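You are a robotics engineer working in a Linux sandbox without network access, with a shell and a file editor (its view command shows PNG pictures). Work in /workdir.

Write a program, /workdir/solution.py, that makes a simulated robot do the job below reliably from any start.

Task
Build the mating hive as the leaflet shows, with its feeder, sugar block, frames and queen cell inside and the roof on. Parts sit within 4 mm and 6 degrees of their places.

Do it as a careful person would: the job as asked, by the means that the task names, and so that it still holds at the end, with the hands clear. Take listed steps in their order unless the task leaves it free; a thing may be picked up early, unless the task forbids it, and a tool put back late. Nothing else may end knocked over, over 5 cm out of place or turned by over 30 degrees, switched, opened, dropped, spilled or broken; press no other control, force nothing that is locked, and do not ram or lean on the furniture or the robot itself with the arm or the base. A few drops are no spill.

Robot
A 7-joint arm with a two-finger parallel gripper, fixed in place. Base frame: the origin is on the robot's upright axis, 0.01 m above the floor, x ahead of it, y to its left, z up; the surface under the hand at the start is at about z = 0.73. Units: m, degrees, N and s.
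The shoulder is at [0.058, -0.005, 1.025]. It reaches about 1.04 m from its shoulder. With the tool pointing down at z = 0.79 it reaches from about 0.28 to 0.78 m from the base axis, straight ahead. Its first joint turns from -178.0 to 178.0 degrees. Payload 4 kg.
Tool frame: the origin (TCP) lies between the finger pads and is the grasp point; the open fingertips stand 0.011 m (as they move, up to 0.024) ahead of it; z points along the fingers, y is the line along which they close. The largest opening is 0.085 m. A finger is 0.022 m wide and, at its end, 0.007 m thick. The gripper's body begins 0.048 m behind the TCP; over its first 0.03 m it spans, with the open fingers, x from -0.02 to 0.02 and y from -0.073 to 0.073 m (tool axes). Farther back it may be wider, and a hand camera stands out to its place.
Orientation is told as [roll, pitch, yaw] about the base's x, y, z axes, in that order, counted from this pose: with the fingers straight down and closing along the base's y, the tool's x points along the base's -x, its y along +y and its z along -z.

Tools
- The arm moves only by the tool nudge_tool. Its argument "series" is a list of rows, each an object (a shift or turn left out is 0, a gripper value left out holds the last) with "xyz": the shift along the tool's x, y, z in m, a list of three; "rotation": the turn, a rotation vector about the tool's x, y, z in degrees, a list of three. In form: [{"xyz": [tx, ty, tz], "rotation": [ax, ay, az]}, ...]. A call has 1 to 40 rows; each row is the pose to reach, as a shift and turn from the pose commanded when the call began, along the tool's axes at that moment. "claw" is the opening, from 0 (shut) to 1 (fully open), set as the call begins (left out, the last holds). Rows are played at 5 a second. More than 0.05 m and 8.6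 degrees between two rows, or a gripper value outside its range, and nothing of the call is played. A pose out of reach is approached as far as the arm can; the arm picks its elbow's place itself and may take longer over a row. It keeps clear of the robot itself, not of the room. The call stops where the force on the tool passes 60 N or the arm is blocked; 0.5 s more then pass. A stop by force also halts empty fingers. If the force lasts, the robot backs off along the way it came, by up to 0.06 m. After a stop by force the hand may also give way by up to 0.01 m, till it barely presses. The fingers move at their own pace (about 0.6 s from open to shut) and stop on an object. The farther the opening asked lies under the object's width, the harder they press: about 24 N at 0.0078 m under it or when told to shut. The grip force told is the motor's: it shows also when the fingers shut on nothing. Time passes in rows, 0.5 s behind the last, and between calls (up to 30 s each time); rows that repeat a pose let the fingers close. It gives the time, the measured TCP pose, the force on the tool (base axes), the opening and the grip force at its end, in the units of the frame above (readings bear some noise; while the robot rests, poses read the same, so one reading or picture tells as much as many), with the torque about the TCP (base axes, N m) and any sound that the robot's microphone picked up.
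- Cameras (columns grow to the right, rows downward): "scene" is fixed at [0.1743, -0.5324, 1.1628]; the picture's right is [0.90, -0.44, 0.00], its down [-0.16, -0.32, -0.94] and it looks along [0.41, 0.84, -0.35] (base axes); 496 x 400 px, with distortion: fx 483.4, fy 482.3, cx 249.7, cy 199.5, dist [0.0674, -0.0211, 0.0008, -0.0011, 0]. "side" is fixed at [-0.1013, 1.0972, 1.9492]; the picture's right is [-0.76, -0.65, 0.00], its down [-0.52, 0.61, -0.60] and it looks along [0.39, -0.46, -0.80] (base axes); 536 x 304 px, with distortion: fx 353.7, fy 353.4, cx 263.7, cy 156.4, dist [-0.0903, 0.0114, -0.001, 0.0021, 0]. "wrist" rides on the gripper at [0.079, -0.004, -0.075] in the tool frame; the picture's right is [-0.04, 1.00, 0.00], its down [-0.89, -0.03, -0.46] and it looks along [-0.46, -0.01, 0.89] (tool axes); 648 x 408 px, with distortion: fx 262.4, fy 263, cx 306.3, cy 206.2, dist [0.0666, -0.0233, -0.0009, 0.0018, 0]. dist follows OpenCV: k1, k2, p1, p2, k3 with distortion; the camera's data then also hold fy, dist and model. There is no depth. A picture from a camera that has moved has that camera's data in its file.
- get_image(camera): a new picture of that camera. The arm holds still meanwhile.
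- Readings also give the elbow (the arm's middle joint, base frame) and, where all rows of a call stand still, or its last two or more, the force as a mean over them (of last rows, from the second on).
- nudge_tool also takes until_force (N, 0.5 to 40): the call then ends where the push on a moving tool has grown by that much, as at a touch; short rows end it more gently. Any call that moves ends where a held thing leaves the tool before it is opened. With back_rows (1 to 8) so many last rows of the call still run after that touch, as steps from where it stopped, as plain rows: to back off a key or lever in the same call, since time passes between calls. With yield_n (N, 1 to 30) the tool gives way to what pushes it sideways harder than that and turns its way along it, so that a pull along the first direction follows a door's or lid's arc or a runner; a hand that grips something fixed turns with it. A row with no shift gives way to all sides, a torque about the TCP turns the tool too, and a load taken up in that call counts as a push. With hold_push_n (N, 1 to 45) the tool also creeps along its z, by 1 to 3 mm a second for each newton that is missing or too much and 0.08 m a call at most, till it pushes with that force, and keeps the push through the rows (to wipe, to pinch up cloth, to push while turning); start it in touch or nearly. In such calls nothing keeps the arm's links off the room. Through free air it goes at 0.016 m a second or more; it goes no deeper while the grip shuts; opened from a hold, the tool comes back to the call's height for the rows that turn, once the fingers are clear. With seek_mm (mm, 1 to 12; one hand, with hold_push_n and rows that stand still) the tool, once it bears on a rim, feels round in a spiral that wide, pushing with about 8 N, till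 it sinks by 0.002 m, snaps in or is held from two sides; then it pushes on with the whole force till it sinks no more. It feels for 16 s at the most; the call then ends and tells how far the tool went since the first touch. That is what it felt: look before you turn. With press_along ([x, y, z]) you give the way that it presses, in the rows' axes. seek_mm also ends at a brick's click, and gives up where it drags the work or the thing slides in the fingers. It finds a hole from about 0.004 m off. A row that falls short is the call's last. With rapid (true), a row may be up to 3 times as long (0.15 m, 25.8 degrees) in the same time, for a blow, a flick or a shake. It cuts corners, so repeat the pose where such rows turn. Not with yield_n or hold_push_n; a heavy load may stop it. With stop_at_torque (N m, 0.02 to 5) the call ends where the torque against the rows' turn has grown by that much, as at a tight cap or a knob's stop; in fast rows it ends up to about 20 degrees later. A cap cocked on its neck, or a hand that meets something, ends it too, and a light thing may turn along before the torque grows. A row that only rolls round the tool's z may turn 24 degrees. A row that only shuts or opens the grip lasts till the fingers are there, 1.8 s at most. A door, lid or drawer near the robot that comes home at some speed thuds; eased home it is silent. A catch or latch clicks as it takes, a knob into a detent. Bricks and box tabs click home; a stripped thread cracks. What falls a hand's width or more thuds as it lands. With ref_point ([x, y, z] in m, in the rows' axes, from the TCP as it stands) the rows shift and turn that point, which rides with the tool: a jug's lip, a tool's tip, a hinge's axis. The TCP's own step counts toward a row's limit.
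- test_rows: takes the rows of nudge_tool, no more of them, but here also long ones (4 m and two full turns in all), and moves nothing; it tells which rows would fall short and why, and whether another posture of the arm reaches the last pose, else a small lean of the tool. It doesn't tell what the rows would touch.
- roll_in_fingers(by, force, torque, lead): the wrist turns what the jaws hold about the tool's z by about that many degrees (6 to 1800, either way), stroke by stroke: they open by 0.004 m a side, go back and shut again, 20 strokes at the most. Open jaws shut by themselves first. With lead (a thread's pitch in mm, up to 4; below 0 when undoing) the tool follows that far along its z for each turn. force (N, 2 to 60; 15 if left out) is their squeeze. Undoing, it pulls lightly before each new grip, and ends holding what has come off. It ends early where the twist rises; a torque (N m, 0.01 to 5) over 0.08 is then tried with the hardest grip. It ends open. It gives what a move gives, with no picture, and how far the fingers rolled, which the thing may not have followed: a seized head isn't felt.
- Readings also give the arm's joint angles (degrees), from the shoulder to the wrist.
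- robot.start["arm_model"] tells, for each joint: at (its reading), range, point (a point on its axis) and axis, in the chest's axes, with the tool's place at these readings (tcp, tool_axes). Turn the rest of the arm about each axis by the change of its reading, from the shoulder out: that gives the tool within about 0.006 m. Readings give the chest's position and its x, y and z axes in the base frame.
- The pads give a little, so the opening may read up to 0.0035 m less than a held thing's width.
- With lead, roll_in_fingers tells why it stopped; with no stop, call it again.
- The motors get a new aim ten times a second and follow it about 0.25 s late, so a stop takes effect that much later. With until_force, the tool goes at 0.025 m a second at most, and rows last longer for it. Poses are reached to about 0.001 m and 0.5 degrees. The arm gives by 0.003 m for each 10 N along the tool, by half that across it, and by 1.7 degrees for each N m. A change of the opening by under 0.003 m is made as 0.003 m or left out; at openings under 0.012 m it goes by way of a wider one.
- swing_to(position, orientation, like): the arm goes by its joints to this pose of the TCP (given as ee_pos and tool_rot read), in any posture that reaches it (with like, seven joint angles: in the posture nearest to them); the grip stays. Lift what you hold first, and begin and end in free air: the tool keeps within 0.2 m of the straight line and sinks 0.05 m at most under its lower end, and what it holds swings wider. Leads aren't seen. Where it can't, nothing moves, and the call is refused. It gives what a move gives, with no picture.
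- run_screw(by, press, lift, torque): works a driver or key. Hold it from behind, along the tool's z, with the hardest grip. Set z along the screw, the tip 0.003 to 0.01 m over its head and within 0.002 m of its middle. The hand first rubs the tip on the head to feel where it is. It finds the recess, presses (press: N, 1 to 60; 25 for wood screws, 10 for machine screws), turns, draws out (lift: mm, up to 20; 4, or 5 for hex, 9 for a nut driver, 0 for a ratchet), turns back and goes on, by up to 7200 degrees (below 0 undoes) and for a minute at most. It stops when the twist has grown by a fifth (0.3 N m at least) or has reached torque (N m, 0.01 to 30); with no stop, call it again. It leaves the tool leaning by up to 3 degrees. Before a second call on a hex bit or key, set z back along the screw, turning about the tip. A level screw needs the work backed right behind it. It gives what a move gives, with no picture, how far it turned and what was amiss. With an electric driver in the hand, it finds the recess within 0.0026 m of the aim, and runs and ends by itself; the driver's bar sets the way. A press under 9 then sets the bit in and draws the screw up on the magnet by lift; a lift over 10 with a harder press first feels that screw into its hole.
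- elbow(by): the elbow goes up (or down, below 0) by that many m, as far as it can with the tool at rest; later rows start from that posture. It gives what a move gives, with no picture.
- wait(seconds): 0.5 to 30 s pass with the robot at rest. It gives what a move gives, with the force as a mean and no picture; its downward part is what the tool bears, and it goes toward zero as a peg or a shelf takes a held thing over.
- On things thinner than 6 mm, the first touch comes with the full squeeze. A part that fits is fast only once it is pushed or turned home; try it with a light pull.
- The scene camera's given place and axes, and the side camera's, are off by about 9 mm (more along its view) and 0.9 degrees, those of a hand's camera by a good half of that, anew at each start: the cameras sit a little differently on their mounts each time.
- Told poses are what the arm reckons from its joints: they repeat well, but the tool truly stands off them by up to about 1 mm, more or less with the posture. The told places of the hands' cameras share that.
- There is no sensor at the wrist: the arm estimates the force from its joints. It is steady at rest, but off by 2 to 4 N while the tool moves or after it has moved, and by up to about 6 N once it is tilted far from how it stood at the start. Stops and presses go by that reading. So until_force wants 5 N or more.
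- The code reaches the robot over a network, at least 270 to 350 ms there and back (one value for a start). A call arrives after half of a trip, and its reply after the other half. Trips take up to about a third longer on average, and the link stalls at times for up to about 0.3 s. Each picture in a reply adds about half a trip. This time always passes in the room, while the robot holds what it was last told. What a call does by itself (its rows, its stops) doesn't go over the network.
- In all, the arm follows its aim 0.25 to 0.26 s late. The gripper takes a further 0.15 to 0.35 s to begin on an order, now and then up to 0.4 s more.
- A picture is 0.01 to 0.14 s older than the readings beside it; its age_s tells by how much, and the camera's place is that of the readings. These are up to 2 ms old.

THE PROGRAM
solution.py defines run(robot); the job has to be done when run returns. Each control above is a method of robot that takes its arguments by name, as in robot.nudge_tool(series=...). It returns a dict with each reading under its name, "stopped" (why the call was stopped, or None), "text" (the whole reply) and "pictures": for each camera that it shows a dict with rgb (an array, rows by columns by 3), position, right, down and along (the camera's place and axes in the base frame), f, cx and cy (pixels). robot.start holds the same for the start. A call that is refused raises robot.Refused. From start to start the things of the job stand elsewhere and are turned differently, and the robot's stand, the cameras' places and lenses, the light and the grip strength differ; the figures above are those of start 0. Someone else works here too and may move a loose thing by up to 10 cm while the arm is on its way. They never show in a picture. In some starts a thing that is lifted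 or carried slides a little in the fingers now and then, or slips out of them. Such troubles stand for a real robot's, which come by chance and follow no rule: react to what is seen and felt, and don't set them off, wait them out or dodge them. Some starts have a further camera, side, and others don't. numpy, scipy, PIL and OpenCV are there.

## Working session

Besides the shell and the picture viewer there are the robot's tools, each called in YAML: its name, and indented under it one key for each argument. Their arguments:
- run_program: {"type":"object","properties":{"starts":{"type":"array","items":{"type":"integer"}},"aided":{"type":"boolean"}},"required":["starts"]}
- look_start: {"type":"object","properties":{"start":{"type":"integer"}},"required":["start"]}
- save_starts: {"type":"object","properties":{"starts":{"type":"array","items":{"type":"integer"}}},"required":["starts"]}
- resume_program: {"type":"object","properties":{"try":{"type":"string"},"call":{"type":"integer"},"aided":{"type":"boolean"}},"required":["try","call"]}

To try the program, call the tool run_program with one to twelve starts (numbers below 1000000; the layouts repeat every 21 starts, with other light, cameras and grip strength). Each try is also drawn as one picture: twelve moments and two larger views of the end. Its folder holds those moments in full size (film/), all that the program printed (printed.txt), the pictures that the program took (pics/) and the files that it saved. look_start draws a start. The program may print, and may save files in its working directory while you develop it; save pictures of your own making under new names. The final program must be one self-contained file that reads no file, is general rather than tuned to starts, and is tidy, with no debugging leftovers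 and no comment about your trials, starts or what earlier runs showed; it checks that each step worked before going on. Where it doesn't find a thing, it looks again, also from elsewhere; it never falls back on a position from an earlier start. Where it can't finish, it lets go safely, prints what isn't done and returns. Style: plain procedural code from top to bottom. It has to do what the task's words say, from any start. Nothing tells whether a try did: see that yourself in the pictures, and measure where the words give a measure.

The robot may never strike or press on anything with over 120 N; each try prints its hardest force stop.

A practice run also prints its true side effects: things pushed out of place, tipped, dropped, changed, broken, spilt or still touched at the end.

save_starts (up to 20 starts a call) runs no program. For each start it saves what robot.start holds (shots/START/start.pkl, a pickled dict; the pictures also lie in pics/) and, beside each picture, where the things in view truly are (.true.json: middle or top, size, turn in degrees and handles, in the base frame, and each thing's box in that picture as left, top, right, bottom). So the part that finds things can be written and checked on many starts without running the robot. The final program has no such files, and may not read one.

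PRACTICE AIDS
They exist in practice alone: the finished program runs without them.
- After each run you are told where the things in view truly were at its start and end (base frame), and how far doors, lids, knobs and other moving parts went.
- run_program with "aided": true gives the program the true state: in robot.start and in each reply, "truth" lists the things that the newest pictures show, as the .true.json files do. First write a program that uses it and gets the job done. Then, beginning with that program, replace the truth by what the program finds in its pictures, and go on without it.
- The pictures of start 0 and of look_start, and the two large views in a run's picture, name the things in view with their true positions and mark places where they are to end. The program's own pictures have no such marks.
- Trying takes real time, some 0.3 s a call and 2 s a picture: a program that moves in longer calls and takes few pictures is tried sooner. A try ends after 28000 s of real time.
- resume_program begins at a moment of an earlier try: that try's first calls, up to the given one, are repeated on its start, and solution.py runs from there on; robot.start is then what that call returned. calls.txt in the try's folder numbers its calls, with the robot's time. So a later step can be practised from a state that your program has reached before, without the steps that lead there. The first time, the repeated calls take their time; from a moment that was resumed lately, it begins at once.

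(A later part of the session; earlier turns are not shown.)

```bash
cd /workdir && cat src/c_vision.py
```

```text
# ---------------------------------------------------------------- edges of the shapes

def block_edges(b):
    """Points along a block's edges, one to a row: point, direction, both faces' normals, rounding."""
    rows, axes, half, side = [], np.eye(3), b["half"], -1 if b["hole"] else 1
    for along in range(2 if b["hole"] else 3):
        i, j = [k for k in range(3) if k != along]
        rounding, cut = (b["corner"], b["rim"]) if along == 2 else (b["rim"], b["corner"])
        count = int(2 * (half[along] - cut) / (3 * MM))
        for t, p, q in grid((np.arange(count) + 0.5) / max(count, 1) * 2 - 1, [1, -1], [1, -1]):
            point = axes[along] * t * (half[along] - cut) + p * half[i] * axes[i] + q * half[j] * axes[j]
            rows.append(np.r_[point, axes[along], side * p * axes[i], q * axes[j], rounding])
    count = int(b["corner"] * np.pi / 2 / (1.5 * MM))
    for t, q in grid((np.arange(4 * count * (count > 1)) + 0.5) / max(count, 1) * np.pi / 2, [1, -1]):
        out = np.array([np.cos(t), np.sin(t), 0])
        point = np.sign(out) * (half - b["corner"]) + out * b["corner"] + q * half[2] * UP
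        rows.append(np.r_[point, np.cross(UP, out), side * out, q * UP, b["rim"]])
    rows = np.array(rows)
    rows[:, :3] += b["middle"]
    return rows[rows[:, 11] > 0] if b["hole"] else rows


def inside(shape, points):
    hit = np.zeros(len(points), bool)
    for b in solid(shape):
        out, corner = np.abs(points - b["middle"]) - b["half"], b["corner"] * (b["corner"] > 2 * MM)
        hit |= (out < 1e-9).all(1) & (size(np.maximum(out[:, :2] + corner, 0)) <= corner + 1e-9)
    return hit


@functools.cache
def outline(kind):
    """The edges of a whole shape: the outer ones, and the inner ones where one block stands on another."""
    shape = SHAPES[kind]
    parts = [block_edges(b) for b in shape]
    owner = np.repeat(np.arange(len(shape)), [len(p) for p in parts])
    point, along, a, b, rounding = np.split(np.concatenate(parts), [3, 6, 9, 12], axis=1)
    both, beside, beyond = (inside(shape, point + 0.1 * MM * way) for way in (a + b, a - b, b - a))
    hole = np.array([s["hole"] for s in shape])[owner]
    inner = both & beyond & ~beside & ~hole
    keep = inner | hole | ~(both | beside | beyond)
    b[inner], rounding[inner] = -b[inner], 0
    colour = np.array([s["colour"] or "" for s in shape])[owner]
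    edges = dict(point=point, along=along, a=a, b=b, rounding=rounding, inner=inner, colour=colour)
    return {name: values[keep] for name, values in edges.items()}


def top_edges(edges, T):
    """Which edges bound a coloured face that looks up, and the way out of that face at each."""
    a, b = edges["a"] @ T[:3, :3].T, edges["b"] @ T[:3, :3].T
    top = (np.maximum(a[:, 2], b[:, 2]) > 0.4) & ~edges["inner"] & (edges["colour"] != "")
    return top, np.where(a[:, 2:] > b[:, 2:], b, a)


def hidden(shape, T, eye, points):
    """Which of these points a shape at pose T hides from the eye."""
    eye, points, hit = put(inv(T), eye), put(inv(T), points), np.zeros(len(points), bool)
    slope = 1 / (eye - points + 1e-12)
    for b in solid(shape):
        half = b["half"] - 0.3 * (b["rim"] + b["corner"] * (1 - UP))
        first, second = (b["middle"] - half - points) * slope, (b["middle"] + half - points) * slope
        enter, leave = np.minimum(first, second).max(1), np.maximum(first, second).min(1)
        hit |= (enter < leave) & (leave > 0) & (enter < 1)
    return hit


# ---------------------------------------------------------------- edges in a picture

WAYS = 12
COLOURS = {  # ranges of hue, saturation and value
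    "wood": (10, 62, 0.08, 0.68, 0.24, 1), "brown": (8, 55, 0.25, 0.8, 0.07, 0.75),
    "brick": (-5, 40, 0.25, 0.78, 0.18, 0.75), "orange": (10, 43, 0.5, 1, 0.3, 1),
    "yellow": (36, 70, 0.35, 1, 0.5, 1), "green": (90, 165, 0.14, 1, 0.12, 1),
    "blue": (195, 245, 0.22, 1, 0.2, 1), "red": (-20, 17, 0.5, 1, 0.25, 1),
    "white": (-60, 300, 0, 0.25, 0.5, 1), "grey": (-60, 300, 0, 0.25, 0.25, 0.9)}


def camera_pose(shot):
    axes = np.array([shot["right"], shot["down"], shot["along"]], float).T
    return pose(shot["position"], Rotation.from_matrix(axes).as_matrix())


def picture_edges(image, valid):
    """Edge points to a fraction of a pixel, with the angle of each one's normal."""
    smooth = cv2.GaussianBlur(image, (0, 0), 0.6)
    dx, dy = (cv2.Scharr(smooth, cv2.CV_32F, k, 1 - k) / 32 for k in (1, 0))
    xx, yy, xy = dot(dx, dx), dot(dy, dy), dot(dx, dy)
    strength = np.sqrt((xx + yy + np.hypot(xx - yy, 2 * xy)) / 2)
    cosine, sine = (cv2.GaussianBlur(m, (0, 0), 1.0) for m in (xx - yy, 2 * xy))
    least = np.maximum(0.2 * cv2.dilate(strength, np.ones((5, 5))),
                       np.maximum(2.5 + 0.02 * smooth.mean(2), 2.5 * np.percentile(strength, 30)))
    v, u = np.nonzero(valid & (strength > least))
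    du = (cosine[v, u] > 0).astype(int)
    before, here, after = (strength[v + k * (1 - du), u + k * du] for k in (-1, 0, 1))
    shift = 0.5 * (before - after) / np.minimum(before - 2 * here + after, -1e-6)
    peak = (here >= before) & (here > after)
    return (np.c_[u + shift * du, v + shift * (1 - du)][peak],
            np.arctan2(sine[v, u], cosine[v, u])[peak] / 2 % np.pi)


def colour_maps(image):
    hsv = cv2.cvtColor(np.clip(image / 255, 0, 1), cv2.COLOR_RGB2HSV)
    hsv[..., 0] = (hsv[..., 0] + 60) % 360 - 60
    return {name: cv2.inRange(hsv, limits[::2], limits[1::2]) > 0 for name, limits in COLOURS.items()}


def edge_keys(pixels, angles):
    return np.c_[pixels, 2 * np.cos(2 * angles), 2 * np.sin(2 * angles)]


def make_view(shot, width):
    """A picture of the hand's camera without its distortion, with its edges and the distances to them."""
    rows, columns = shot["rgb"].shape[:2]
    lens = np.array([[shot["f"], 0, shot["cx"] - 0.5], [0, shot.get("fy", shot["f"]), shot["cy"] - 0.5], [0, 0, 1]])
    maps = cv2.initUndistortRectifyMap(lens, np.array(shot.get("dist", [0] * 5), float), None, lens,
                                       (columns, rows), cv2.CV_32FC1)
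    image = cv2.remap(shot["rgb"].astype(np.float32), *maps, cv2.INTER_CUBIC, borderMode=cv2.BORDER_REPLICATE)
    valid = cv2.erode(cv2.remap(np.ones((rows, columns), np.uint8), *maps, cv2.INTER_NEAREST),
                      np.ones((7, 7)), borderValue=0) > 0
    pixels, angles = picture_edges(image, valid)
    distance = np.empty((WAYS, rows, columns), np.uint8)
    for k in range(WAYS):
        u, v = np.rint(pixels[np.cos(2 * (angles - np.pi * k / WAYS)) > np.cos(1.8 * np.pi / WAYS)]).astype(int).T
        free = np.ones((rows, columns), np.uint8)
        free[v, u] = 0
        distance[k] = np.minimum(8 * cv2.distanceTransform(free, cv2.DIST_L2, 5), 255)
    return dict(told=camera_pose(shot), width=width, lens=lens, valid=valid, pixels=pixels, angles=angles,
                tree=cKDTree(edge_keys(pixels, angles)), distance=distance, colours=colour_maps(image))


def eye_of(view):
    return view["told"] @ NOW["eye fix"]


def tool_of(view):
    return view["told"] @ inv(NOW["mount"])


def project(view, points):
    seen = put(inv(eye_of(view)), points) @ view["lens"].T
    return seen[:, :2] / np.maximum(seen[:, 2:], 1e-6)


def look_up(image, pixels):
    """The values of an image at these pixels, 0 outside it."""
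    u, v = np.rint(np.clip(pixels, -1, 1e4)).astype(int).T
    rows, columns = image.shape
    return image[v % rows, u % columns] * ((u >= 0) & (u < columns) & (v >= 0) & (v < rows))


# ---------------------------------------------------------------- fitting a shape to pictures

def sight(view, kind, T, others):
    """The edge points of a thing at pose T that this view should show, and how they move with the pose."""
    edges, eye = outline(kind), eye_of(view)
    a, b, along = (edges[name] @ T[:3, :3].T for name in ("a", "b", "along"))
    core = put(T, edges["point"]) - edges["rounding"] * (a + b)
    toward = unit(eye[:3, 3] - core)
    facing = np.c_[dot(a, toward), dot(b, toward)]
    border = facing.prod(1) < 0
    out = unit(np.cross(along, toward))
    out = np.where(border[:, None], out * np.sign(dot(out, a + b))[:, None], unit(a + b))
    points = core + edges["rounding"] * out
    pixels = project(view, points)
    shown = np.where(edges["inner"], facing.min(1), facing.max(1)) > 0
    shown &= (border | (edges["rounding"][:, 0] < 1.8 * MM)) & (size(np.cross(along, toward)) > 0.15)
    index = np.flatnonzero(shown & look_up(view["valid"], pixels) & (dot(toward, eye[:3, 2]) < -0.2))
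    blockers = [(hand_shape(view["width"])[:-3], tool_of(view)), (SHAPES[kind], T)]
    for shape, place in blockers + [(SHAPES[o["kind"]], o["pose"]) for o in others]:
        index = index[~hidden(shape, place, eye[:3, 3], points[index] + 0.3 * MM * out[index])]
    points, pixels = points[index], pixels[index]
    rates = np.stack([project(view, points + 1e-5 * e) - pixels for e in np.eye(3)], -1) / 1e-5
    tangent = dot(rates, along[index, None])
    normal = unit(tangent) @ [[0, 1], [-1, 0]]
    weight = np.where(border, 1.0, np.where(edges["inner"], 0.3, 0.5))[index] * np.minimum(size(tangent) / 1500, 1)
    top, outward = top_edges(edges, T)
    within = project(view, points - (edges["rounding"][index] + 2.2 * MM) * outward[index])
    colour = np.where(top, edges["colour"], "")[index]
    paint = [look_up(view["colours"][name], within[colour == name]) for name in set(colour) - {""}]
    return dict(view=view, points=points, pixels=pixels, normal=normal, weight=weight,
                angle=np.arctan2(normal[:, 1], normal[:, 0]) % np.pi,
                rates=np.concatenate([rates, np.cross((points - T[:3, 3])[:, None], rates)], -1),
                paint=np.concatenate(paint + [[]]))


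def best_step(sights, spans):
    """Of all steps within ± the rows of `spans`, the one that brings most edge points onto edges."""
    counts = [21 if span.any() else 1 for span in spans]
    steps = grid(*[np.linspace(-1, 1, n) for n in counts]).astype(np.float32)
    score = -0.02 * size(steps) * sum(s["weight"].sum() for s in sights)
    for s in sights:
        every = 1 + len(s["weight"]) * len(sights) // 400
        moves = (s["rates"][::every] @ spans.T).astype(np.float32)
        blur = 8 * np.maximum(0.8, np.abs(dot(moves.swapaxes(1, 2), s["normal"][::every, None])).max(1) / 16)
        maps = s["view"]["distance"]
        u, v = (np.clip(steps @ moves[:, k].T + np.float32(s["pixels"][::every, k] + 0.5), 0,
                        maps.shape[2 - k] - 1).astype(np.int32) for k in (0, 1))
        far = maps[np.rint(s["angle"][::every] / np.pi * WAYS).astype(int) % WAYS, v, u] / np.float32(blur)
        score = score + every * (1 / (1 + far * far)) @ s["weight"][::every]
    return steps[np.argmax(score)] @ spans


def misses(s, pixels):
    """How far across each expected edge the nearest like edge lies in the picture (px)."""
    view = s["view"]
    far, nearest = view["tree"].query(edge_keys(pixels, s["angle"]), distance_upper_bound=3.5)
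    nearest = np.minimum(nearest, len(view["pixels"]) - 1)
    alike = np.isfinite(far) & (np.cos(2 * (view["angles"][nearest] - s["angle"])) > np.cos(36 * DEG))
    return np.where(alike, dot(view["pixels"][nearest] - pixels, s["normal"]), 9.0)


def crowded(s):
    """Edge points with a parallel edge so close by that the picture runs the two together."""
    i, j = cKDTree(s["pixels"]).query_pairs(6, output_type="ndarray").T
    apart = np.abs(dot(s["pixels"][i] - s["pixels"][j], s["normal"][i]))
    close = (np.abs(dot(s["normal"][i], s["normal"][j])) > 0.997) & (apart > 0.4) & (apart < 2.6)
    return np.isin(np.arange(len(s["pixels"])), np.r_[i[close], j[close]])


def fit(views, kind, T, others, spans, doubt):
    """The pose near T at which a thing agrees best with the views.

    `spans` holds the three steps within which it is sought, `doubt` the covariance of T's error."""
    first, trust = T, np.linalg.inv(doubt)
    for scale in (1.0, 0.3):
        T = nudged(T, best_step([sight(view, kind, T, others) for view in views], spans * scale))
    for limits in ((1.6, 1.2, 1.2), (1.0, 0.7, 0.7, 0.7)):
        sights, seen_at = [sight(view, kind, T, others) for view in views], T
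        weights = [s["weight"] * np.where(crowded(s), 0.1, 1) for s in sights]
        for limit in limits:
            knowledge, pull, agreed = trust.copy(), trust @ gap(T, first), 0.0
            for s, weight in zip(sights, weights):
                miss = misses(s, project(s["view"], put(T @ inv(seen_at), s["points"])))
                rates = dot(s["rates"].swapaxes(1, 2), s["normal"][:, None])
                weight = 2 * weight / (1 + (miss / limit) ** 2) ** 2 * (miss < 9)
                knowledge += rates.T @ (rates * weight[:, None])
                pull += rates.T @ (weight * miss)
                agreed += s["weight"] @ (np.abs(miss) < 1.0)
            T = nudged(T, np.linalg.solve(knowledge, pull))
    expected = sum(s["weight"].sum() for s in sights)
    paint = np.concatenate([s["paint"] for s in sights])
    return dict(pose=T, doubt=np.linalg.inv(knowledge), support=agreed / (expected + 1), expected=expected,
                paint=(paint.sum() + 1) / (len(paint) + 1))


def spread(shift, height, tilt, turn):
    return np.diag(np.square([shift, shift, height, tilt * DEG, tilt * DEG, turn * DEG]))


def level_spans(kind, within):
    """Steps of a thing over the table that move none of its points much farther than `within`."""
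    radius = size(outline(kind)["point"][:, :2]).max()
    return np.diag([within, within, 0, 0, 0, min(within / radius, 12 * DEG) * (kind not in ROUND)])[[0, 1, 5]]


def hand_eye(views, places):
    """The true mount of the camera, from one thing's poses in several views; also its pose and the worst miss."""
    fix, T = NOW["eye fix"], places[0]
    seen = [inv(eye_of(view)) @ place for view, place in zip(views, places)]
    scale = np.array([0.5 * MM] * 3 + [0.1 * DEG] * 3)

    def errors(x):
        moved = nudged(fix, x[:6])
        return np.concatenate([gap(nudged(T, x[6:]), view["told"] @ moved @ C) / scale
                               for view, C in zip(views, seen)] + [gap(np.eye(4), moved) / scale / 8])

    for _ in range(3):
        left = errors(np.zeros(12))
        step = np.linalg.lstsq(np.array([left - errors(1e-5 * e) for e in np.eye(12)]).T / 1e-5, left, rcond=None)[0]
        fix, T = nudged(fix, step[:6]), nudged(T, step[6:])
    return fix, T, np.abs(errors(np.zeros(12))[:-6]).max()


# ---------------------------------------------------------------- searching a picture for a shape

CELL = 3 * MM
HEADINGS = 24


def on_level(view, pixels, z):
    """Where the rays through these pixels meet the level plane at height z."""
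    eye = eye_of(view)
    rays = np.c_[pixels, np.ones(len(pixels))] @ np.linalg.inv(view["lens"]).T @ eye[:3, :3].T
    return eye[:3, 3] + rays * ((z - eye[2, 3]) / np.minimum(rays[:, 2], -1e-3))[:, None]


def level_edges(view, colour, z, origin, count):
    """Maps of the plane at height z, one for each heading: how near a border of this colour faces that way."""
    maps = np.zeros((HEADINGS, count, count), np.uint16)
    normal = np.c_[np.cos(view["angles"]), np.sin(view["angles"])]
    for side in (1, -1):
        ours = look_up(view["colours"][colour], view["pixels"] - 1.8 * side * normal)
        pixels, out = view["pixels"][ours], side * normal[ours]
        points = on_level(view, pixels, z)
        along = on_level(view, pixels + out @ [[0, 1], [-1, 0]], z) - points
        heading = (np.arctan2(along[:, 1], along[:, 0]) / (2 * np.pi) + 0.25) * HEADINGS
        cells = np.rint((points[:, :2] - origin) / CELL)
        keep = ((cells >= 0) & (cells < count)).all(1)
        for offset in (0, 1):
            maps[(np.floor(heading[keep]).astype(int) + offset) % HEADINGS, *cells[keep].astype(int).T] = 1
    return [m + cv2.dilate(m, np.ones((3, 3))) + cv2.dilate(m, np.ones((5, 5))) for m in maps]


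def search(view, kind, rest, within, count):
    """The likeliest poses of a thing that lies like `rest`, with any yaw and within a square around it."""
    edges = outline(kind)
    top, outward = top_edges(edges, rest)
    index = np.flatnonzero(top & (np.abs(edges["along"] @ rest[2, :3]) < 0.1))
    index = index[::1 + len(index) // 110]
    points, heading = edges["point"][index] @ rest[:3, :3].T, np.arctan2(outward[index, 1], outward[index, 0])
    radius = size(points[:, :2]).max()
    half, rim = int(within / CELL), int(radius / CELL) + 2
    levels = [(colour, round(z / CELL) * CELL) for colour, z in zip(edges["colour"][index], points[:, 2])]
    maps = {level: level_edges(view, level[0], rest[2, 3] + level[1], rest[:2, 3] - (half + rim) * CELL,
                               2 * (half + rim) + 1) for level in set(levels)}
    turns = symmetries(kind, rest)
    yaws = np.arange(0, 2 * np.pi / turns, min(1.5 * CELL / radius, 12 * DEG))
    best = np.zeros((2, 2 * half + 1, 2 * half + 1), np.uint16)
    best_yaw = np.zeros(best.shape)
    for yaw in yaws:
        cells = np.rint(points @ spin([0, 0, yaw]).T / CELL).astype(int) + rim
        ways = np.rint((heading + yaw) / (2 * np.pi) * HEADINGS).astype(int) % HEADINGS
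        score = np.zeros(best.shape[1:], np.uint16)
        for level, way, (i, j, _) in zip(levels, ways, cells):
            score += maps[level][way][i:i + len(score), j:j + len(score)]
        side = int(yaw >= np.pi)
        best_yaw[side][score > best[side]] = yaw
        np.maximum(best[side], score, out=best[side])
    found = []
    for _ in range(count):
        side, i, j = np.unravel_index(np.argmax(best), best.shape)
        step = np.array([(i - half) * CELL, (j - half) * CELL, 0, 0, 0, best_yaw[side, i, j]])
        found.append((best[side, i, j] / (3 * len(index)), nudged(rest, step)))
        best[side, max(i - 5, 0):i + 6, max(j - 5, 0):j + 6] = 0
    return found


def symmetries(kind, T):
    """In how many yaws a thing that lies like T looks the same."""
    if kind in ROUND:
        return 36 if T[2, 2] > 0.9 else 1
    return 2 if kind not in ONE_WAY and T[2, 2] > 0.9 else 1
```

```bash
cd /workdir && cat src/d_motion.py
```

```text
# ---------------------------------------------------------------- what is known

NOW = {}  # the arm, the camera's mount, the table's height, the thing in the hand
THINGS = []  # each with its kind and pose; "seat" in the floor's axes once built in, "grip" in the tool's while held


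class Trouble(Exception):
    """A step didn't work out."""


def all_of(kind):
    return [thing for thing in THINGS if thing["kind"] == kind]


def all_but(*some):
    return [thing for thing in THINGS if not any(thing is one for one in some)]


def boxes_of(things):
    """The boxes that the hand has to keep clear of: the table and these things."""
    rows = [boxes([slab(3000, 3000, -50, 0)], pose(UP * NOW["table"]))]
    for thing in things:
        rows.append(boxes(SHAPES[thing["kind"]], thing["pose"]))
        if thing["kind"] == "leaflet":
            rows[-1][:, 3:6] += 0.012
    return np.concatenate(rows)


def moved_boxes(rows, T):
    return np.c_[put(T, rows[:, :3]), rows[:, 3:6], (rows[:, 6:].reshape(-1, 3) @ T[:3, :3].T).reshape(-1, 9)]


def carried(width, kind=None, grip=None):
    """The boxes of the hand and of what it holds, in the tool's axes."""
    return np.concatenate([boxes(hand_shape(width), np.eye(4))] + ([boxes(SHAPES[kind], grip)] if kind else []))


def load():
    held = NOW["held"]
    return carried(NOW["width"], held["kind"], held["grip"]) if held else carried(NOW["width"])


def room_along(way, rows, obstacles):
    return min(clearance(moved_boxes(rows, T), obstacles) for T in way)


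# ---------------------------------------------------------------- ways of the arm

SHOULDER = np.array([0.06, 0.0, 1.025])
UPPER_ARM, FOREARM, HAND = 0.4208, 0.3143, 0.3095
FULL_OPENING = 0.085
HEADROOM = 0.16


def posture(T):
    """With the elbow up: the distance from shoulder to wrist, and the wrist's twist, bend and roll."""
    reach = T[..., :3, 3] - HAND * T[..., :3, 2] - SHOULDER
    stretch, ahead, aside = size(reach), unit(reach), unit(np.cross(UP, reach))
    level = np.clip((stretch ** 2 + FOREARM ** 2 - UPPER_ARM ** 2) / (2 * stretch * FOREARM), -1, 1)[..., None]
    forearm = ahead * level + np.cross(aside, ahead) * np.sqrt(1 - level ** 2)
    hinge = unit(np.cross(forearm, T[..., :3, 2]))
    return (stretch, np.arccos(np.clip(dot(hinge, aside), -1, 1)),
            np.arccos(np.clip(dot(forearm, T[..., :3, 2]), -1, 1)),
            np.arctan2(dot(hinge, T[..., :3, 0]), -dot(hinge, T[..., :3, 1])))


def strain(T):
    """0 where the arm is at ease with this tool pose, above 1 where it can't take it."""
    stretch, twist, bend, roll = posture(T)
    return np.max([0 * stretch, (stretch - 0.68) / 0.042, (0.42 - stretch) / 0.08, (twist / DEG - 70) / 40,
                   (bend / DEG - 100) / 16, (35 - bend / DEG) / 17, (np.abs(roll) / DEG - 135) / 33], axis=0)


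def polar(T):
    """A tool pose as bearing, radius, height, lean (about two axes) and roll; at roll 0 the camera is outward."""
    out = T[:2, 3] - SHOULDER[:2]
    bearing = np.arctan2(out[1], out[0])
    axes = spin([0, 0, -bearing]) @ T[:3, :3]
    lean = unit(np.cross(axes[:, 2], UP)) * np.arccos(np.clip(-axes[2, 2], -1, 1))
    roll = yaw_of(spin(-lean) @ axes @ FINGERS_DOWN) % (2 * np.pi) - np.pi
    return np.r_[bearing, size(out), T[2, 3], lean[:2], roll]


def from_polar(bearing, radius, height, sway=0.0, lean=0.0, roll=0.0):
    return pose([SHOULDER[0] + radius * np.cos(bearing), SHOULDER[1] + radius * np.sin(bearing), height],
                spin([0, 0, bearing]) @ spin([sway, lean, 0]) @ spin([0, 0, roll + np.pi]) @ FINGERS_DOWN)


def eased(T):
    """T, leaning in or out about the TCP by as little as the arm needs to take it."""
    if strain(T) < 0.95:
        return T
    angles, across = np.arange(-50, 51), unit(np.cross(UP, T[:3, 3] - SHOULDER))
    options = np.tile(T, (len(angles), 1, 1))
    options[:, :3, :3] = Rotation.from_rotvec(np.outer(angles * DEG, across)).as_matrix() @ T[:3, :3]
    return options[np.argmin(np.abs(angles) + 1000 * np.maximum(strain(options) - 0.95, 0))]


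def depth_under(T, rows):
    """How far the lowest of these boxes hangs below the height at which things are carried."""
    return NOW["table"] + HEADROOM - put(T, corners(rows))[:, 2].min()


def way_out(T, rows, along=UP):
    """The way from T in a straight line to the height at which things are carried."""
    way = [T]
    while (depth := depth_under(way[-1], rows)) > MM:
        way.append(eased(shifted(T, way[-1][:3, 3] - T[:3, 3] + along * min(depth / along[2], 0.02))))
    return way


def way_across(A, B, rows):
    """A way round the robot from A to B, above the things on the table; None if there is none."""
    first, last, obstacles = polar(A), polar(B), boxes_of(all_but(NOW["held"]))
    height = max(first[2], last[2])
    detours = [[]] + [[np.r_[end[0], radius, height + rise, 0, 0, end[5]] for end in (first, last)]
                      for radius, rise in ((0.52, 0.0), (0.45, 0.1))]
    least = min(0.015, room_along([A, B], rows, obstacles) - 3 * MM)
    for detour in detours:
        stops, way = [first] + detour + [last], []
        for a, b in zip(stops, stops[1:]):
            count = 1 + int(np.max(np.abs(b - a) / [4 * DEG, 0.03, 0.03, 6 * DEG, 6 * DEG, 8 * DEG]))
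            way += [from_polar(*between) for between in np.linspace(a, b, count + 1)[1:]]
        way = [eased(raised(T, max(depth_under(T, rows), 0))) for T in way[:-1]] + [B]
        steady = np.abs(np.diff(posture(np.array([A] + way))[3])).max() < 1
        if steady and strain(np.array(way[:-1] or way)).max() < 1.1 and room_along(way, rows, obstacles) > least:
            return way
    return None


# ---------------------------------------------------------------- moving the arm

def note(reply):
    axes = Rotation.from_euler("xyz", reply["tool_rot"], degrees=True).as_matrix() @ FINGERS_DOWN
    NOW.update(tool=pose(reply["ee_pos"], axes), width=reply["gripper_width"], joints=reply["joint angles"],
               force=np.array(reply["wrist_force"]), stopped=reply["stopped"])
    if NOW.get("held"):
        NOW["held"]["pose"] = NOW["tool"] @ NOW["held"]["grip"]


def play(robot, poses, **options):
    """One call of the arm through these tool poses; keeps track of the pose that is commanded."""
    start = NOW["aim"]
    steps = [inv(start) @ T for T in poses]
    note(robot.nudge_tool(series=[dict(xyz=T[:3, 3].tolist(), rotation=(turn_of(T) / DEG).tolist())
                                  for T in steps], **options))
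    miss = gap(poses[-1], NOW["tool"])
    if not NOW["stopped"] and size(miss[:3]) < 0.008 and size(miss[3:]) < 3 * DEG:
        NOW["aim"] = poses[-1]
        return True
    NOW["aim"] = NOW["tool"]
    if "row's line" in (NOW["stopped"] or ""):
        way = gap(start, poses[-1])
        NOW["aim"] = nudged(start, way * dot(gap(start, NOW["tool"])[:3], way[:3]) / max(dot(way[:3], way[:3]), 1e-9))
    return False


def glide(robot, poses, pace=0.03, turn=6.0, **options):
    """Go through these tool poses, by `pace` metres and `turn` degrees a row at most; False if stopped."""
    poses = [NOW["aim"]] + list(poses)
    legs = [gap(A, B) for A, B in zip(poses, poses[1:])]
    marks = np.r_[0, np.cumsum([max(size(g[:3]) / pace, size(g[3:]) / DEG / turn, 1e-6) for g in legs])]
    calls = int(marks[-1] // 37) + 1
    for call in range(calls):
        length = marks[-1] / calls
        speeds = np.ones(int(np.ceil(length)))
        if pace > 0.005 and length > 2:
            speeds = np.r_[0.4, speeds[1:], 0.6, 0.25]
        rows = []
        for mark in length * (call + np.cumsum(speeds) / speeds.sum()):
            k = min(np.searchsorted(marks, mark), len(legs)) - 1
            rows.append(nudged(poses[k], legs[k] * (mark - marks[k]) / (marks[k + 1] - marks[k])))
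        if not play(robot, rows, **options):
            return False
    return True


def set_opening(robot, width):
    play(robot, [NOW["aim"]], claw=float(np.clip(width / FULL_OPENING, 0, 1)))


def move(robot, poses, **options):
    if not glide(robot, poses, **options):
        raise Trouble("the arm was stopped: " + (NOW["stopped"] or "it fell short"))


def feel(robot, poses, pace=0.004, force=8):
    """Go through these tool poses slowly; False if the hand met something."""
    return glide(robot, poses, pace, 2.0, until_force=force)


def rise(robot):
    """Go straight up to the height at which things are carried."""
    way = way_out(NOW["aim"], load())
    if len(way) > 1:
        move(robot, way[1:], pace=0.012, turn=3.0)


def travel(robot, T):
    """Go to a tool pose above the things on the table."""
    rise(robot)
    way = way_across(NOW["aim"], T, load())
    if way is None:
        raise Trouble("no free way")
    move(robot, way, pace=0.035, turn=7.5)
    if abs(NOW["joints"][2]) > 30:
        note(robot.elbow(by=0.15))


def unwind(robot, T):
    """Take the plain posture, with the elbow up, at the tool pose T."""
    bearing, *_, roll = polar(T)
    turn = Rotation.from_matrix(T[:3, :3] @ FINGERS_DOWN).as_euler("xyz", degrees=True)
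    note(robot.swing_to(position=T[:3, 3].tolist(), orientation=turn.tolist(),
                        like=[bearing / DEG, 20, 0, 85, 0, 70, -roll / DEG]))
    NOW["aim"] = NOW["tool"] if NOW["stopped"] else T
```

```bash
cd /workdir && cat src/e_plan.py
```

```text
# ---------------------------------------------------------------- the leaflet's steps and the grips (mm)

STEPS = [("feeder", 76.0, 0, 16), ("sugar block", 76.0, 0, 19),
         ("end wall", 104.85, 0, 16), ("entrance wall", -104.85, 0, 16),
         ("side wall", 0, 59.95, 16), ("side wall", 0, -59.95, 16),
         ("frame", -74.8, 0, 28.1), ("frame", -38.8, 0, 28.1), ("frame", -2.9, 0, 28.1),
         ("excluder", 28.0, 0, 28.1), ("cover", 0, 0, 116),
         ("bung", 71.8, 0, 116.4), ("queen cell", -57.2, 0, 94.5), ("roof", 0, 0, 103)]
GATES = {"feeder": 22.4, "sugar block": 74, "frame": 116, "excluder": 116}  # where a part meets the hive, if not at 122
GUIDES = {"sugar block": "feeder", "frame": "side wall", "excluder": "side wall", "bung": "cover", "queen cell": "cover"}
SLOTS = {"side wall": [(0, 60), (0, 105)], "end wall": [(-100, -50), (-20, -50)],
         "entrance wall": [(-100, -50), (-20, -50)], "frame": [(-60, -50), (20, -50), (100, -50)], "excluder": [(60, -50)]}


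def grip_on(heading, width, low, top, x=0.0, y=0.0, play=7.0, ledge=100.0, tilt=50, cost=0.0):
    """A pinch along `heading` (degrees) on the stretch from `low` to `top`, over a ledge of that half width."""
    return dict(heading=heading * DEG, width=width * MM, low=low * MM, top=top * MM, place=np.array([x, y]) * MM,
                play=play * MM, ledge=ledge * MM, tilt=tilt, cost=cost)


GRIPS = {
    "feeder": [grip_on(0, 47.2, 32, 58)]
              + [grip_on(90, 2.9, 42, 58, y=side * 41.15, tilt=30, cost=8) for side in (1, -1)],
    "sugar block": [grip_on(0, 37, 57, 72), grip_on(90, 72, 57, 72, play=6, cost=2),
                    grip_on(0, 37, 45, 72, cost=-1), grip_on(90, 72, 45, 72, play=6)],
    "end wall": [grip_on(0, 9.2, 79, 100)],
    "entrance wall": [grip_on(0, 9.2, 79, 100)],
    "side wall": [grip_on(90, 9.4, 68, 95), grip_on(0, 50.4, 91, 100, x=-3.9, play=3, ledge=4.7, tilt=40, cost=5)],
    "frame": [grip_on(0, 18.2, 73.6, 92)],
    "excluder": [grip_on(0, 12.4, 73.6, 92)],
    "cover": [grip_on(0, 50.2, 7.5, 22), grip_on(90, 13.6, 7.5, 22)],
    "bung": [grip_on(heading, 33.8, 7.5, 20) for heading in range(0, 180, 30)],
    "queen cell": [grip_on(heading, 21, 29, 42) for heading in range(0, 180, 30)],
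    "roof": [grip_on(90, 18.8, 43, 65), grip_on(0, 78.2, 43, 65, play=3.4, cost=1)],
}
RELEASE = 3 * MM


@functools.cache
def grasps(kind):
    """Tool poses in a part's axes, tilted about the line along which the fingers close."""
    found = []
    for grip, flip in itertools.product(GRIPS[kind], (0, np.pi)):
        for tilt in np.arange(-grip["tilt"], grip["tilt"] + 1, 5) * DEG:
            axes = spin([0, 0, grip["heading"] + flip + np.pi / 2]) @ spin([0, tilt, 0]) @ FINGERS_DOWN
            middle = np.r_[grip["place"], (grip["low"] + grip["top"]) / 2]
            tip = grip["low"] + min(0.011 * abs(np.sin(tilt)), grip["ledge"] * abs(np.tan(tilt)))
            ahead = (middle[2] - tip) / np.cos(tilt) - fingertip(grip["width"])
            found.append(dict(grip, tool=pose(middle + ahead * axes[:, 2], axes),
                              cost=grip["cost"] + abs(tilt) / (12 * DEG) + (tilt / (30 * DEG)) ** 2))
    return found


# ---------------------------------------------------------------- choosing grips and places

def place_on(base, seat, gate=0.0):
    """A place for a part: its pose in the axes of `base` (None: on the table), and how deep it sinks into it."""
    return dict(base=base, seat=seat, gate=gate)


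def pose_of(place):
    return place["base"]["pose"] @ place["seat"] if place["base"] else place["seat"]


def hive_places(step, both_ways=False):
    """The places of a step's part in the hive, one for each way round that it may sit."""
    kind, *position = step
    count = 12 if kind in ROUND else 2 if both_ways else symmetries(kind, np.eye(4))
    return [place_on(all_of("floor")[0], upright(np.array(position) * MM, 2 * np.pi * k / count),
                     (GATES.get(kind, 122) - position[2]) * MM) for k in range(count)]


def effort(tools, lift):
    """What it costs the arm to take these tool poses and to lift them straight up."""
    worst = np.maximum(strain(tools), strain(tools + np.outer([0, 0, lift, 0], [0, 0, 0, 1])))
    return np.where(worst < 0.95, 3 * worst ** 2, np.inf)


def tightness(way, width, obstacles):
    """What it costs that the hand passes close to other things on this way."""
    hand = carried(width)
    fingers, body = room_along(way, hand[:4], obstacles), room_along(way, hand[4:], obstacles)
    if fingers < MM or body < 3 * MM:
        return np.inf
    return 2 * max(1 - fingers / (6 * MM), 0) + 4 * max(1 - body / (15 * MM), 0)


def approach(T, width):
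    """The way of the empty hand along its own axis to T, from above the things on the table."""
    return way_out(T, carried(width), -T[:3, 2])[::-1]


def pick_cost(thing, T, grasp):
    tool, opening = T @ grasp["tool"], grasp["width"] + 2 * grasp["play"]
    obstacles = boxes_of(all_but(thing))
    lift = way_out(tool, carried(grasp["width"], thing["kind"], inv(grasp["tool"])))
    return tightness(approach(tool, opening), opening, obstacles) + tightness(lift, grasp["width"], obstacles)


def place_cost(thing, T, grasp):
    lift = way_out(T @ grasp["tool"], carried(grasp["width"], thing["kind"], inv(grasp["tool"])))
    return tightness(lift, grasp["width"] + 2 * RELEASE, boxes_of(all_but(thing)))


def efforts_at(kind, places):
    """The arm's effort for each place (rows) and each grasp (columns)."""
    tools = np.array([grasp["tool"] for grasp in grasps(kind)])
    return effort(np.array([pose_of(p) for p in places])[:, None] @ tools, max(p["gate"] for p in places) + 0.008)


def best_move(thing, origin, places):
    """The cheapest way to take a thing from its place `origin` to one of these places; None if there is none."""
    options, start = grasps(thing["kind"]), pose_of(origin)
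    costs = [g["cost"] for g in options] + efforts_at(thing["kind"], [origin]) + efforts_at(thing["kind"], places)
    best, limit, picks = None, np.inf, {}
    for p, g in zip(*np.unravel_index(np.argsort(costs, axis=None), costs.shape)):
        if not costs[p, g] < limit:
            break
        if g not in picks:
            picks[g] = pick_cost(thing, start, options[g])
        cost = costs[p, g] + picks[g]
        if cost < limit and (cost := cost + place_cost(thing, pose_of(places[p]), options[g])) < limit:
            best, limit = dict(thing=thing, grasp=options[g], origin=origin, place=places[p], cost=cost), cost
    return best


def origin_of(thing):
    """The place where a thing is now."""
    for base, gate in [(t, 0.0215) for t in all_of("stand")] + [(t, 0.006) for t in all_of("plug block")] + [
            (t, 0.106) for t in all_of("floor")]:
        seat, bottom = inv(base["pose"]) @ thing["pose"], SHAPES[base["kind"]][0]
        if (np.abs(seat[:2, 3] - bottom["middle"][:2]) < bottom["half"][:2]).all() and seat[2, 3] > 4 * MM:
            return place_on(base, seat, gate)
    return place_on(None, thing["pose"], 0.01)


def on_table(points):
    """Whether each set of points lies where the table is known to be."""
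    return (points[..., :2] @ NOW["table edges"][:, :2].T + NOW["table edges"][:, 2] < 0).all((-1, -2))


def parking_places(thing):
    """Places where a part could be put down for a new grip."""
    kind = thing["kind"]
    if kind in SLOTS:
        places = [place_on(stand, upright(np.array([x, y, 8]) * MM, yaw), 0.0215)
                  for stand in all_of("stand") for x, y in SLOTS[kind] for yaw in (0, np.pi)]
        return places + [p for step in STEPS if step[0] == kind == "side wall" for p in hive_places(step, True)]
    foot = 0.6 * corners(boxes(SHAPES[kind][:1], np.eye(4)))
    yaws = [0] if kind in ROUND else np.arange(0, 360 / symmetries(kind, np.eye(4)), 22.5) * DEG
    spots = grid(np.arange(-0.9, 0.9, 0.025), np.arange(-0.9, 0.9, 0.025), [NOW["table"]])
    spots = np.array([upright(spot, yaw) for spot in spots[on_table(spots[:, None])] for yaw in yaws])
    return [place_on(None, T, 0.01) for T in spots[on_table(foot @ spots[:, :3, :3].swapaxes(1, 2) + spots[:, None, :3, 3])]]


def is_free(thing, place):
    """Whether a thing has room at this place."""
    around = [t for t in all_but(thing, place["base"]) if not (place["base"] and "seat" in t and t["kind"] != thing["kind"])]
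    room = clearance(boxes(SHAPES[thing["kind"]], pose_of(place)), boxes_of(around)[1:])
    return room > (2 * MM if place["base"] else 0.018)


def best_parking(thing, places):
    """A move that puts a thing down where a new grip can take it on to one of these places; None if there is none."""
    kind, origin, spots = thing["kind"], origin_of(thing), parking_places(thing)
    if not spots:
        return None
    there = [g["cost"] for g in grasps(kind)] + efforts_at(kind, spots)
    costs = (there + efforts_at(kind, [origin])).min(1) + (there + efforts_at(kind, places).min(0)).min(1)
    free = (spots[k] for k in np.argsort(costs) if costs[k] < np.inf and is_free(thing, spots[k]))
    plans = []
    for spot in itertools.islice(free, 0, 90, 1 if kind in SLOTS else 3):
        if (first := best_move(thing, origin, [spot])) and (second := best_move(thing, spot, places)):
            plans.append(dict(first, cost=first["cost"] + second["cost"] + 10, parking=True))
        if len(plans) == 4:
            break
    return min(plans, key=lambda move: move["cost"], default=None)


def next_move(step):
    """The next move that brings a part of this step to its place; None if there is none."""
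    loose, places = [t for t in all_of(step[0]) if "seat" not in t], hive_places(step)
    moves = [best_move(thing, origin_of(thing), places) for thing in loose]
    if not any(moves):
        moves = [best_parking(thing, places) for thing in loose]
    return min(filter(None, moves), key=lambda move: move["cost"], default=None)


def steps_in_order():
    """The leaflet's steps, of the two side walls the farther one first."""
    steps = list(STEPS)
    steps[4:6] = sorted(steps[4:6], key=lambda step: -size(pose_of(hive_places(step)[0])[:3, 3] - SHOULDER))
    return steps
```

```bash
cd /workdir && cat src/f_look.py src/g_find.py src/h_job.py
```

```text
# ---------------------------------------------------------------- keeping track of the things

def model_of(thing):
    """The shape by which a thing is recognised, and the things that it stands for."""
    if thing["kind"] == "floor":
        return "hive", [thing] + [t for t in THINGS if "seat" in t]
    return thing["kind"], [thing]


def update_hive():
    """The hive's shape is the floor's with those of the parts built in so far."""
    SHAPES["hive"] = SHAPES["floor"] + [dict(b, middle=b["middle"] + t["seat"][:3, 3])
                                        for t in THINGS if "seat" in t for b in SHAPES[t["kind"]]]
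    outline.cache_clear()


def relocate(thing, T):
    """Note a new pose for a thing, and for those that stand on it."""
    riders = [t for t in all_but(thing, NOW["held"]) if "seat" in t and thing["kind"] == "floor"
              or t["kind"] in GRIPS and origin_of(t)["base"] is thing]
    for rider in riders:
        rider["pose"] = T @ inv(thing["pose"]) @ rider["pose"]
    thing["pose"] = T


def measure(views, thing, T, within, doubt):
    name, group = model_of(thing)
    return fit(views, name, T, all_but(*group), level_spans(name, within), doubt)


def convincing(result):
    return result["expected"] > 5 and result["support"] > 0.45 and result["paint"] > 0.5


def measure_grip(view):
    """See how the held part sits between the fingers: as it was taken, or slid and turned between the pads."""
    held, tool = NOW["held"], tool_of(view)
    T = tool @ held["first grip"]
    axes = np.array([unit(np.cross(tool[:3, 1], T[:3, 2])), tool[:3, 1], T[:3, 2]]).T
    lever = np.block([[axes, np.cross(axes.T, T[:3, 3] - tool[:3, 3]).T], [np.zeros((3, 3)), axes]])
    results = []
    for sure, spans in (([0.8, 0.5, 0.4, 0.2, 0.12, 0.25], [2, 0, 0]), ([4, 0.5, 4, 0.2, 4, 0.25], [14, 14, 14])):
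        units = np.repeat([MM, DEG], 3)
        steps = np.eye(6)[[0, 2, 4]] * units * np.array(spans)[:, None]
        results.append(fit([view], held["kind"], T, [], steps @ lever.T, lever @ np.diag((sure * units) ** 2) @ lever.T))
    firm, slid = results
    has_slid = convincing(slid) and slid["support"] > firm["support"] + 0.1
    held["grip"] = inv(tool) @ (slid if has_slid else firm)["pose"]
    held["pose"] = NOW["tool"] @ held["grip"]
    trace("grip", firm, slid, has_slid)
    if has_slid:
        held["first grip"] = held["grip"]


def look(robot):
    NOW["view"] = make_view(robot.get_image(camera="wrist")["pictures"]["wrist"], NOW["width"])
    if NOW["held"]:
        measure_grip(NOW["view"])
    return NOW["view"]


def blur_from(T, thing):
    """How unsure a thing's position would be after a look from the tool pose T."""
    name, group = model_of(thing)
    others = [dict(t, pose=T @ t["grip"]) if t is NOW["held"] else t for t in all_but(*group)]
    s = sight(dict(NOW["view"], told=T @ NOW["mount"], width=NOW["width"]), name, thing["pose"], others)
    rates = dot(s["rates"].swapaxes(1, 2), s["normal"][:, None])
    doubt = np.linalg.inv(rates.T @ (rates * 0.1 * s["weight"][:, None]) + np.linalg.inv(spread(0.01, 0.001, 0.2, 3)))
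    return np.sqrt(doubt[0, 0] + doubt[1, 1] + doubt[5, 5] * 0.01 * (name not in ROUND))


def lookouts(thing, T):
    """Tool poses near T from which the camera sees a thing well, the best first."""
    rows, obstacles = load(), boxes_of(all_but(NOW["held"]))
    offsets = [np.zeros(3)] + [spin([0, 0, k * np.pi / 4]) @ [far, 0, up] for k in range(8)
                               for far, up in ((0.06, 0.0), (0.13, 0.03))]
    options = [(eased(shifted(T, offset)), size(offset)) for offset in offsets]
    options = [(blur_from(P, thing) * (1 + 4 * far), P) for P, far in options if strain(P) < 1
               and depth_under(P, rows) < 0.012 and room_along([P], rows, obstacles) > 0.015]
    return [P for _, P in sorted(options, key=lambda option: option[0])]


def confirm(robot, thing, T):
    """Look at a thing from near the tool pose T, and seek it if it isn't there; False if it had moved far."""
    before = thing["pose"]
    for lookout in lookouts(thing, T)[:2]:
        travel(robot, lookout)
        result = measure([look(robot)], thing, before, 0.008, spread(0.01, 0.001, 0.15, 4))
        trace("confirm", thing, result)
        if convincing(result):
            relocate(thing, result["pose"])
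            return True
    seek(robot, thing)
    return False


def track(view, thing):
    """Correct a thing's pose a little by a close view; False if the view shows that it isn't there."""
    result = measure([view], thing, thing["pose"], 0.002, spread(0.0015, 0.0007, 0.12, 0.8))
    trace("track", thing, result)
    if convincing(result):
        relocate(thing, result["pose"])
    return result["expected"] < 30 or result["support"] > 0.3


def guide_offset(view, kind):
    """How far the parts that take up this kind of part stand off their own places."""
    offsets = [np.zeros(3)]
    for guide in all_of(GUIDES.get(kind)):
        result = measure([view], guide, guide["pose"], 0.001, spread(0.0006, 0.0003, 0.05, 0.3))
        trace("guide", guide, result)
        if convincing(result):
            offsets.append(gap(guide["pose"], result["pose"])[:3] * [1, 1, 0])
    return np.mean(offsets[1:] or offsets, axis=0)


# ---------------------------------------------------------------- finding the things

def viewpoint(target, distance, roll, lean, sway=0, lift=12):
    """The tool pose that has the target `lift` degrees above the middle of the camera's picture."""
    axes = from_polar(polar(pose(target))[0], 0, 0, sway * DEG, -lean * DEG, roll * DEG)[:3, :3]
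    camera = pose(axes=axes) @ NOW["mount"]
    return pose(target - distance * camera[:3, :3] @ [0, -np.sin(lift * DEG), np.cos(lift * DEG)] - camera[:3, 3], axes)


def survey(robot):
    """Pictures of the whole work area, from well above it."""
    views = []
    for turn in np.arange(-2, 3) * 26 * DEG:
        target = from_polar(NOW["bearing"] + turn, 0.68, NOW["table"])[:3, 3]
        travel(robot, viewpoint(target, 0.42, 0, 24, lift=8))
        views.append(look(robot))
    return views


def calibrate(robot, floor):
    """Find how the camera sits on the hand, and the table's height, from five views of the hive's floor."""
    middle, rows, obstacles = raised(floor["pose"], 0.06)[:3, 3], load(), boxes_of(THINGS)
    angles = grid(np.arange(-130, 131, 26), np.arange(0, 46, 9), [-24, -12, 0, 12, 24])
    tools = np.array([viewpoint(middle, 0.27, *a) for a in angles])
    usable = [size(a[1:]) < 44 and strain(T) < 0.7 and depth_under(T, rows) < -0.02
              and room_along([T], rows, obstacles) > 0.019 for a, T in zip(angles, tools)]
    angles, tools = angles[usable] * [0.3, 1, 1], tools[usable]
    chosen, views = [np.argmin(angles[:, 0])], []
    while len(chosen) < 5:
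        chosen.append(np.argmax(size(angles[:, None] - angles[chosen]).min(1)))
    for k in sorted(chosen):
        travel(robot, tools[k])
        views.append(look(robot))
    T = floor["pose"]
    for depths in ([0, -0.008, 0.008, -0.016, 0.016], [0]):
        results = [max((fit([view], "floor", shifted(T, depth * eye_of(view)[:3, 2]), [], level_spans("floor", 0.012),
                            spread(0.01, 0.006, 1, 2)) for depth in depths), key=lambda r: r["support"]) for view in views]
        NOW["eye fix"], T, worst = hand_eye(views, [r["pose"] for r in results])
    trace("calibrated", results, worst, T)
    floor["pose"], NOW["table"] = upright(T[:3, 3], yaw_of(T)), T[2, 3]
    return views, worst < 4 and all(convincing(r) for r in results)


def find_everything(robot):
    scene = robot.start["pictures"]["scene"]
    middle = scene["position"] + np.array(scene["along"]) * (0.8 - scene["position"][2]) / scene["along"][2]
    NOW.update(bearing=polar(pose(middle))[0], table=0.73)
    update_hive()
    move(robot, [raised(NOW["aim"], 0.08)])
    unwind(robot, from_polar(NOW["bearing"] - 52 * DEG, 0.5, 1.1))
    set_opening(robot, FULL_OPENING)
    views = survey(robot)
    detect(robot, views)
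    footprints = np.concatenate([corners(boxes(SHAPES[t["kind"]][:1], t["pose"])) for t in THINGS if t["kind"] != "leaflet"])
    NOW["table edges"] = ConvexHull(footprints[:, :2]).equations


# ---------------------------------------------------------------- taking and placing a part

SQUEEZE = 8 * MM
PROBES = [(0, 0), (0, 0), (1, 0), (-1, 0), (0, 1), (0, -1), (1, 1), (-1, -1), (1, -1), (-1, 1)]


def let_go(robot, width):
    NOW["held"] = None
    set_opening(robot, width + 2 * RELEASE)


def pick(robot, thing, grasp):
    """Take a thing and lift it."""
    opening = grasp["width"] + 2 * grasp["play"]
    rise(robot)
    set_opening(robot, opening)
    if not confirm(robot, thing, approach(thing["pose"] @ grasp["tool"], opening)[0]):
        raise Trouble(f"the {thing['kind']} had moved")
    way = approach(thing["pose"] @ grasp["tool"], opening)
    top = corners(boxes(SHAPES[thing["kind"]], thing["pose"]))[:, 2].max()
    near = [T for T in way if T[2, 3] > top + 0.035] or way[:1]
    travel(robot, way[0])
    if not feel(robot, near) or not track(look(robot), thing):
        raise Trouble(f"the way to the {thing['kind']} isn't as it was")
    tool = thing["pose"] @ grasp["tool"]
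    if not feel(robot, [shifted(tool, -tool[:3, 2] * size(gap(tool, near[-1])[:3])), tool], 0.003):
        raise Trouble(f"the fingers met something at the {thing['kind']}")
    set_opening(robot, grasp["width"] - SQUEEZE)
    trace("closed", thing, grasp)
    if not -0.004 < NOW["width"] - grasp["width"] < 0.003:
        set_opening(robot, opening)
        raise Trouble(f"the fingers missed the {thing['kind']}")
    centred = inv(grasp["tool"])
    thing["grip"] = thing["first grip"] = nudged(centred, gap(centred, inv(NOW["tool"]) @ thing["pose"]) * [1, 0, 1, 0, 1, 0])
    thing["width"], NOW["held"] = NOW["width"], thing
    look(robot)
    rise(robot)


def still_held():
    """Raise a trouble if the part has slipped out of the fingers."""
    held = NOW["held"]
    if held["width"] - NOW["width"] > min(0.003, held["width"] / 2):
        raise Trouble(f"the {held['kind']} slipped out")


def lower_in(robot, place):
    """Lower the held part into its place from just above it, trying a little aside where it catches."""
    held, base = NOW["held"], place["base"]
    height, offset = place["gate"] + 0.006, np.zeros(3)

    def tool_at(level, aside=(0, 0)):
        T = pose_of(place)
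        return shifted(T, offset + T[:3, :2] @ aside + UP * level) @ inv(held["grip"])

    def inspect():
        still_held()
        view = look(robot)
        if base and not track(view, base):
            raise Trouble(f"the {base['kind']} has moved")
        return view

    if not feel(robot, way_out(tool_at(height), load())[::-1]):
        raise Trouble(f"the way of the {held['kind']} is blocked")
    for probe in PROBES:
        aside = np.array(probe) * 0.9 * MM
        for _ in range(3):
            view = inspect()
            offset = guide_offset(view, held["kind"]) if base and base["kind"] == "floor" else offset
            miss = gap(NOW["aim"], tool_at(height))
            trace("aim", held, miss)
            if size(miss[:3]) < 0.002 and size(miss[3:]) < DEG:
                break
            move(robot, [tool_at(height)], pace=0.004, turn=1.5)
        levels = [level for level in (height - 0.018,) if level > 0.01] + [-0.0015]
        free = feel(robot, [tool_at(height - 0.003, aside)], 0.0015, 6)
        for level in levels:
            free = free and feel(robot, [tool_at(level, aside)], 0.0015 if height - level < 0.03 else 0.003, 6)
            inspect()
            left = held["pose"][2, 3] - pose_of(place)[2, 3]
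            trace("lowered", held, place, level, free)
            if not free or left > max(level, 0) + 0.0015:
                break
        tilt = size(gap(held["pose"], pose_of(place))[3:5])
        if left < 0.002 and tilt < 2 * DEG:
            return
        height = min(left + 0.008, place["gate"] + 0.006) + 0.1 * tilt
        move(robot, [raised(NOW["aim"], height - left + max(NOW["tool"][2, 3] - NOW["aim"][2, 3], 0))], pace=0.003)
    raise Trouble(f"the {held['kind']} doesn't go in")


def put_down(robot, places):
    """Bring the held part to the best of these places and leave it there; gives that place."""
    held = NOW["held"]
    for _ in range(4):
        grasp = dict(tool=inv(held["grip"]), width=held["width"])
        costs = [effort(pose_of(p) @ grasp["tool"], p["gate"] + 0.006) for p in places]
        costs = [cost + place_cost(held, pose_of(p), grasp) if cost < np.inf else cost for cost, p in zip(costs, places)]
        if min(costs) == np.inf:
            raise Trouble(f"the {held['kind']} can't be placed with this grip")
        place = places[np.argmin(costs)]
        if not place["base"] or confirm(robot, place["base"], way_out(pose_of(place) @ grasp["tool"], load())[-1]):
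            break
    travel(robot, way_out(pose_of(place) @ inv(held["grip"]), load())[-1])
    lower_in(robot, place)
    let_go(robot, held["width"])
    held["pose"] = pose_of(place)
    rise(robot)
    return place


def do_step(robot, step):
    """Build one part in."""
    for _ in range(8):
        try:
            plan = next_move(step)
            trace("plan", step, plan)
            if plan is None:
                raise Trouble(f"no way to move the {step[0]}")
            thing = plan["thing"]
            pick(robot, thing, plan["grasp"])
            place = put_down(robot, [plan["place"]] if plan.get("parking") else hive_places(step))
            if not plan.get("parking"):
                thing["seat"] = place["seat"]
                update_hive()
                trace("placed", thing, look(robot))
                return True
        except Trouble as trouble:
            print(step[0] + ":", trouble)
            if plan is None:
                return False
            if NOW["held"] and NOW["held"]["width"] - NOW["width"] < 0.003:
                return False
            NOW["held"] = None
            set_opening(robot, NOW["width"] + 0.012)
            rise(robot)
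            seek(robot, thing)
    return False


def run(robot):
    NOW.clear()
    THINGS.clear()
    NOW["held"] = None
    note(robot.start)
    NOW.update({"aim": NOW["tool"], "eye fix": np.eye(4), "mount": inv(NOW["tool"]) @ camera_pose(robot.start["pictures"]["wrist"])})
    find_everything(robot)
    for step in steps_in_order():
        if not do_step(robot, step):
            print("not done:", step)
            return
```

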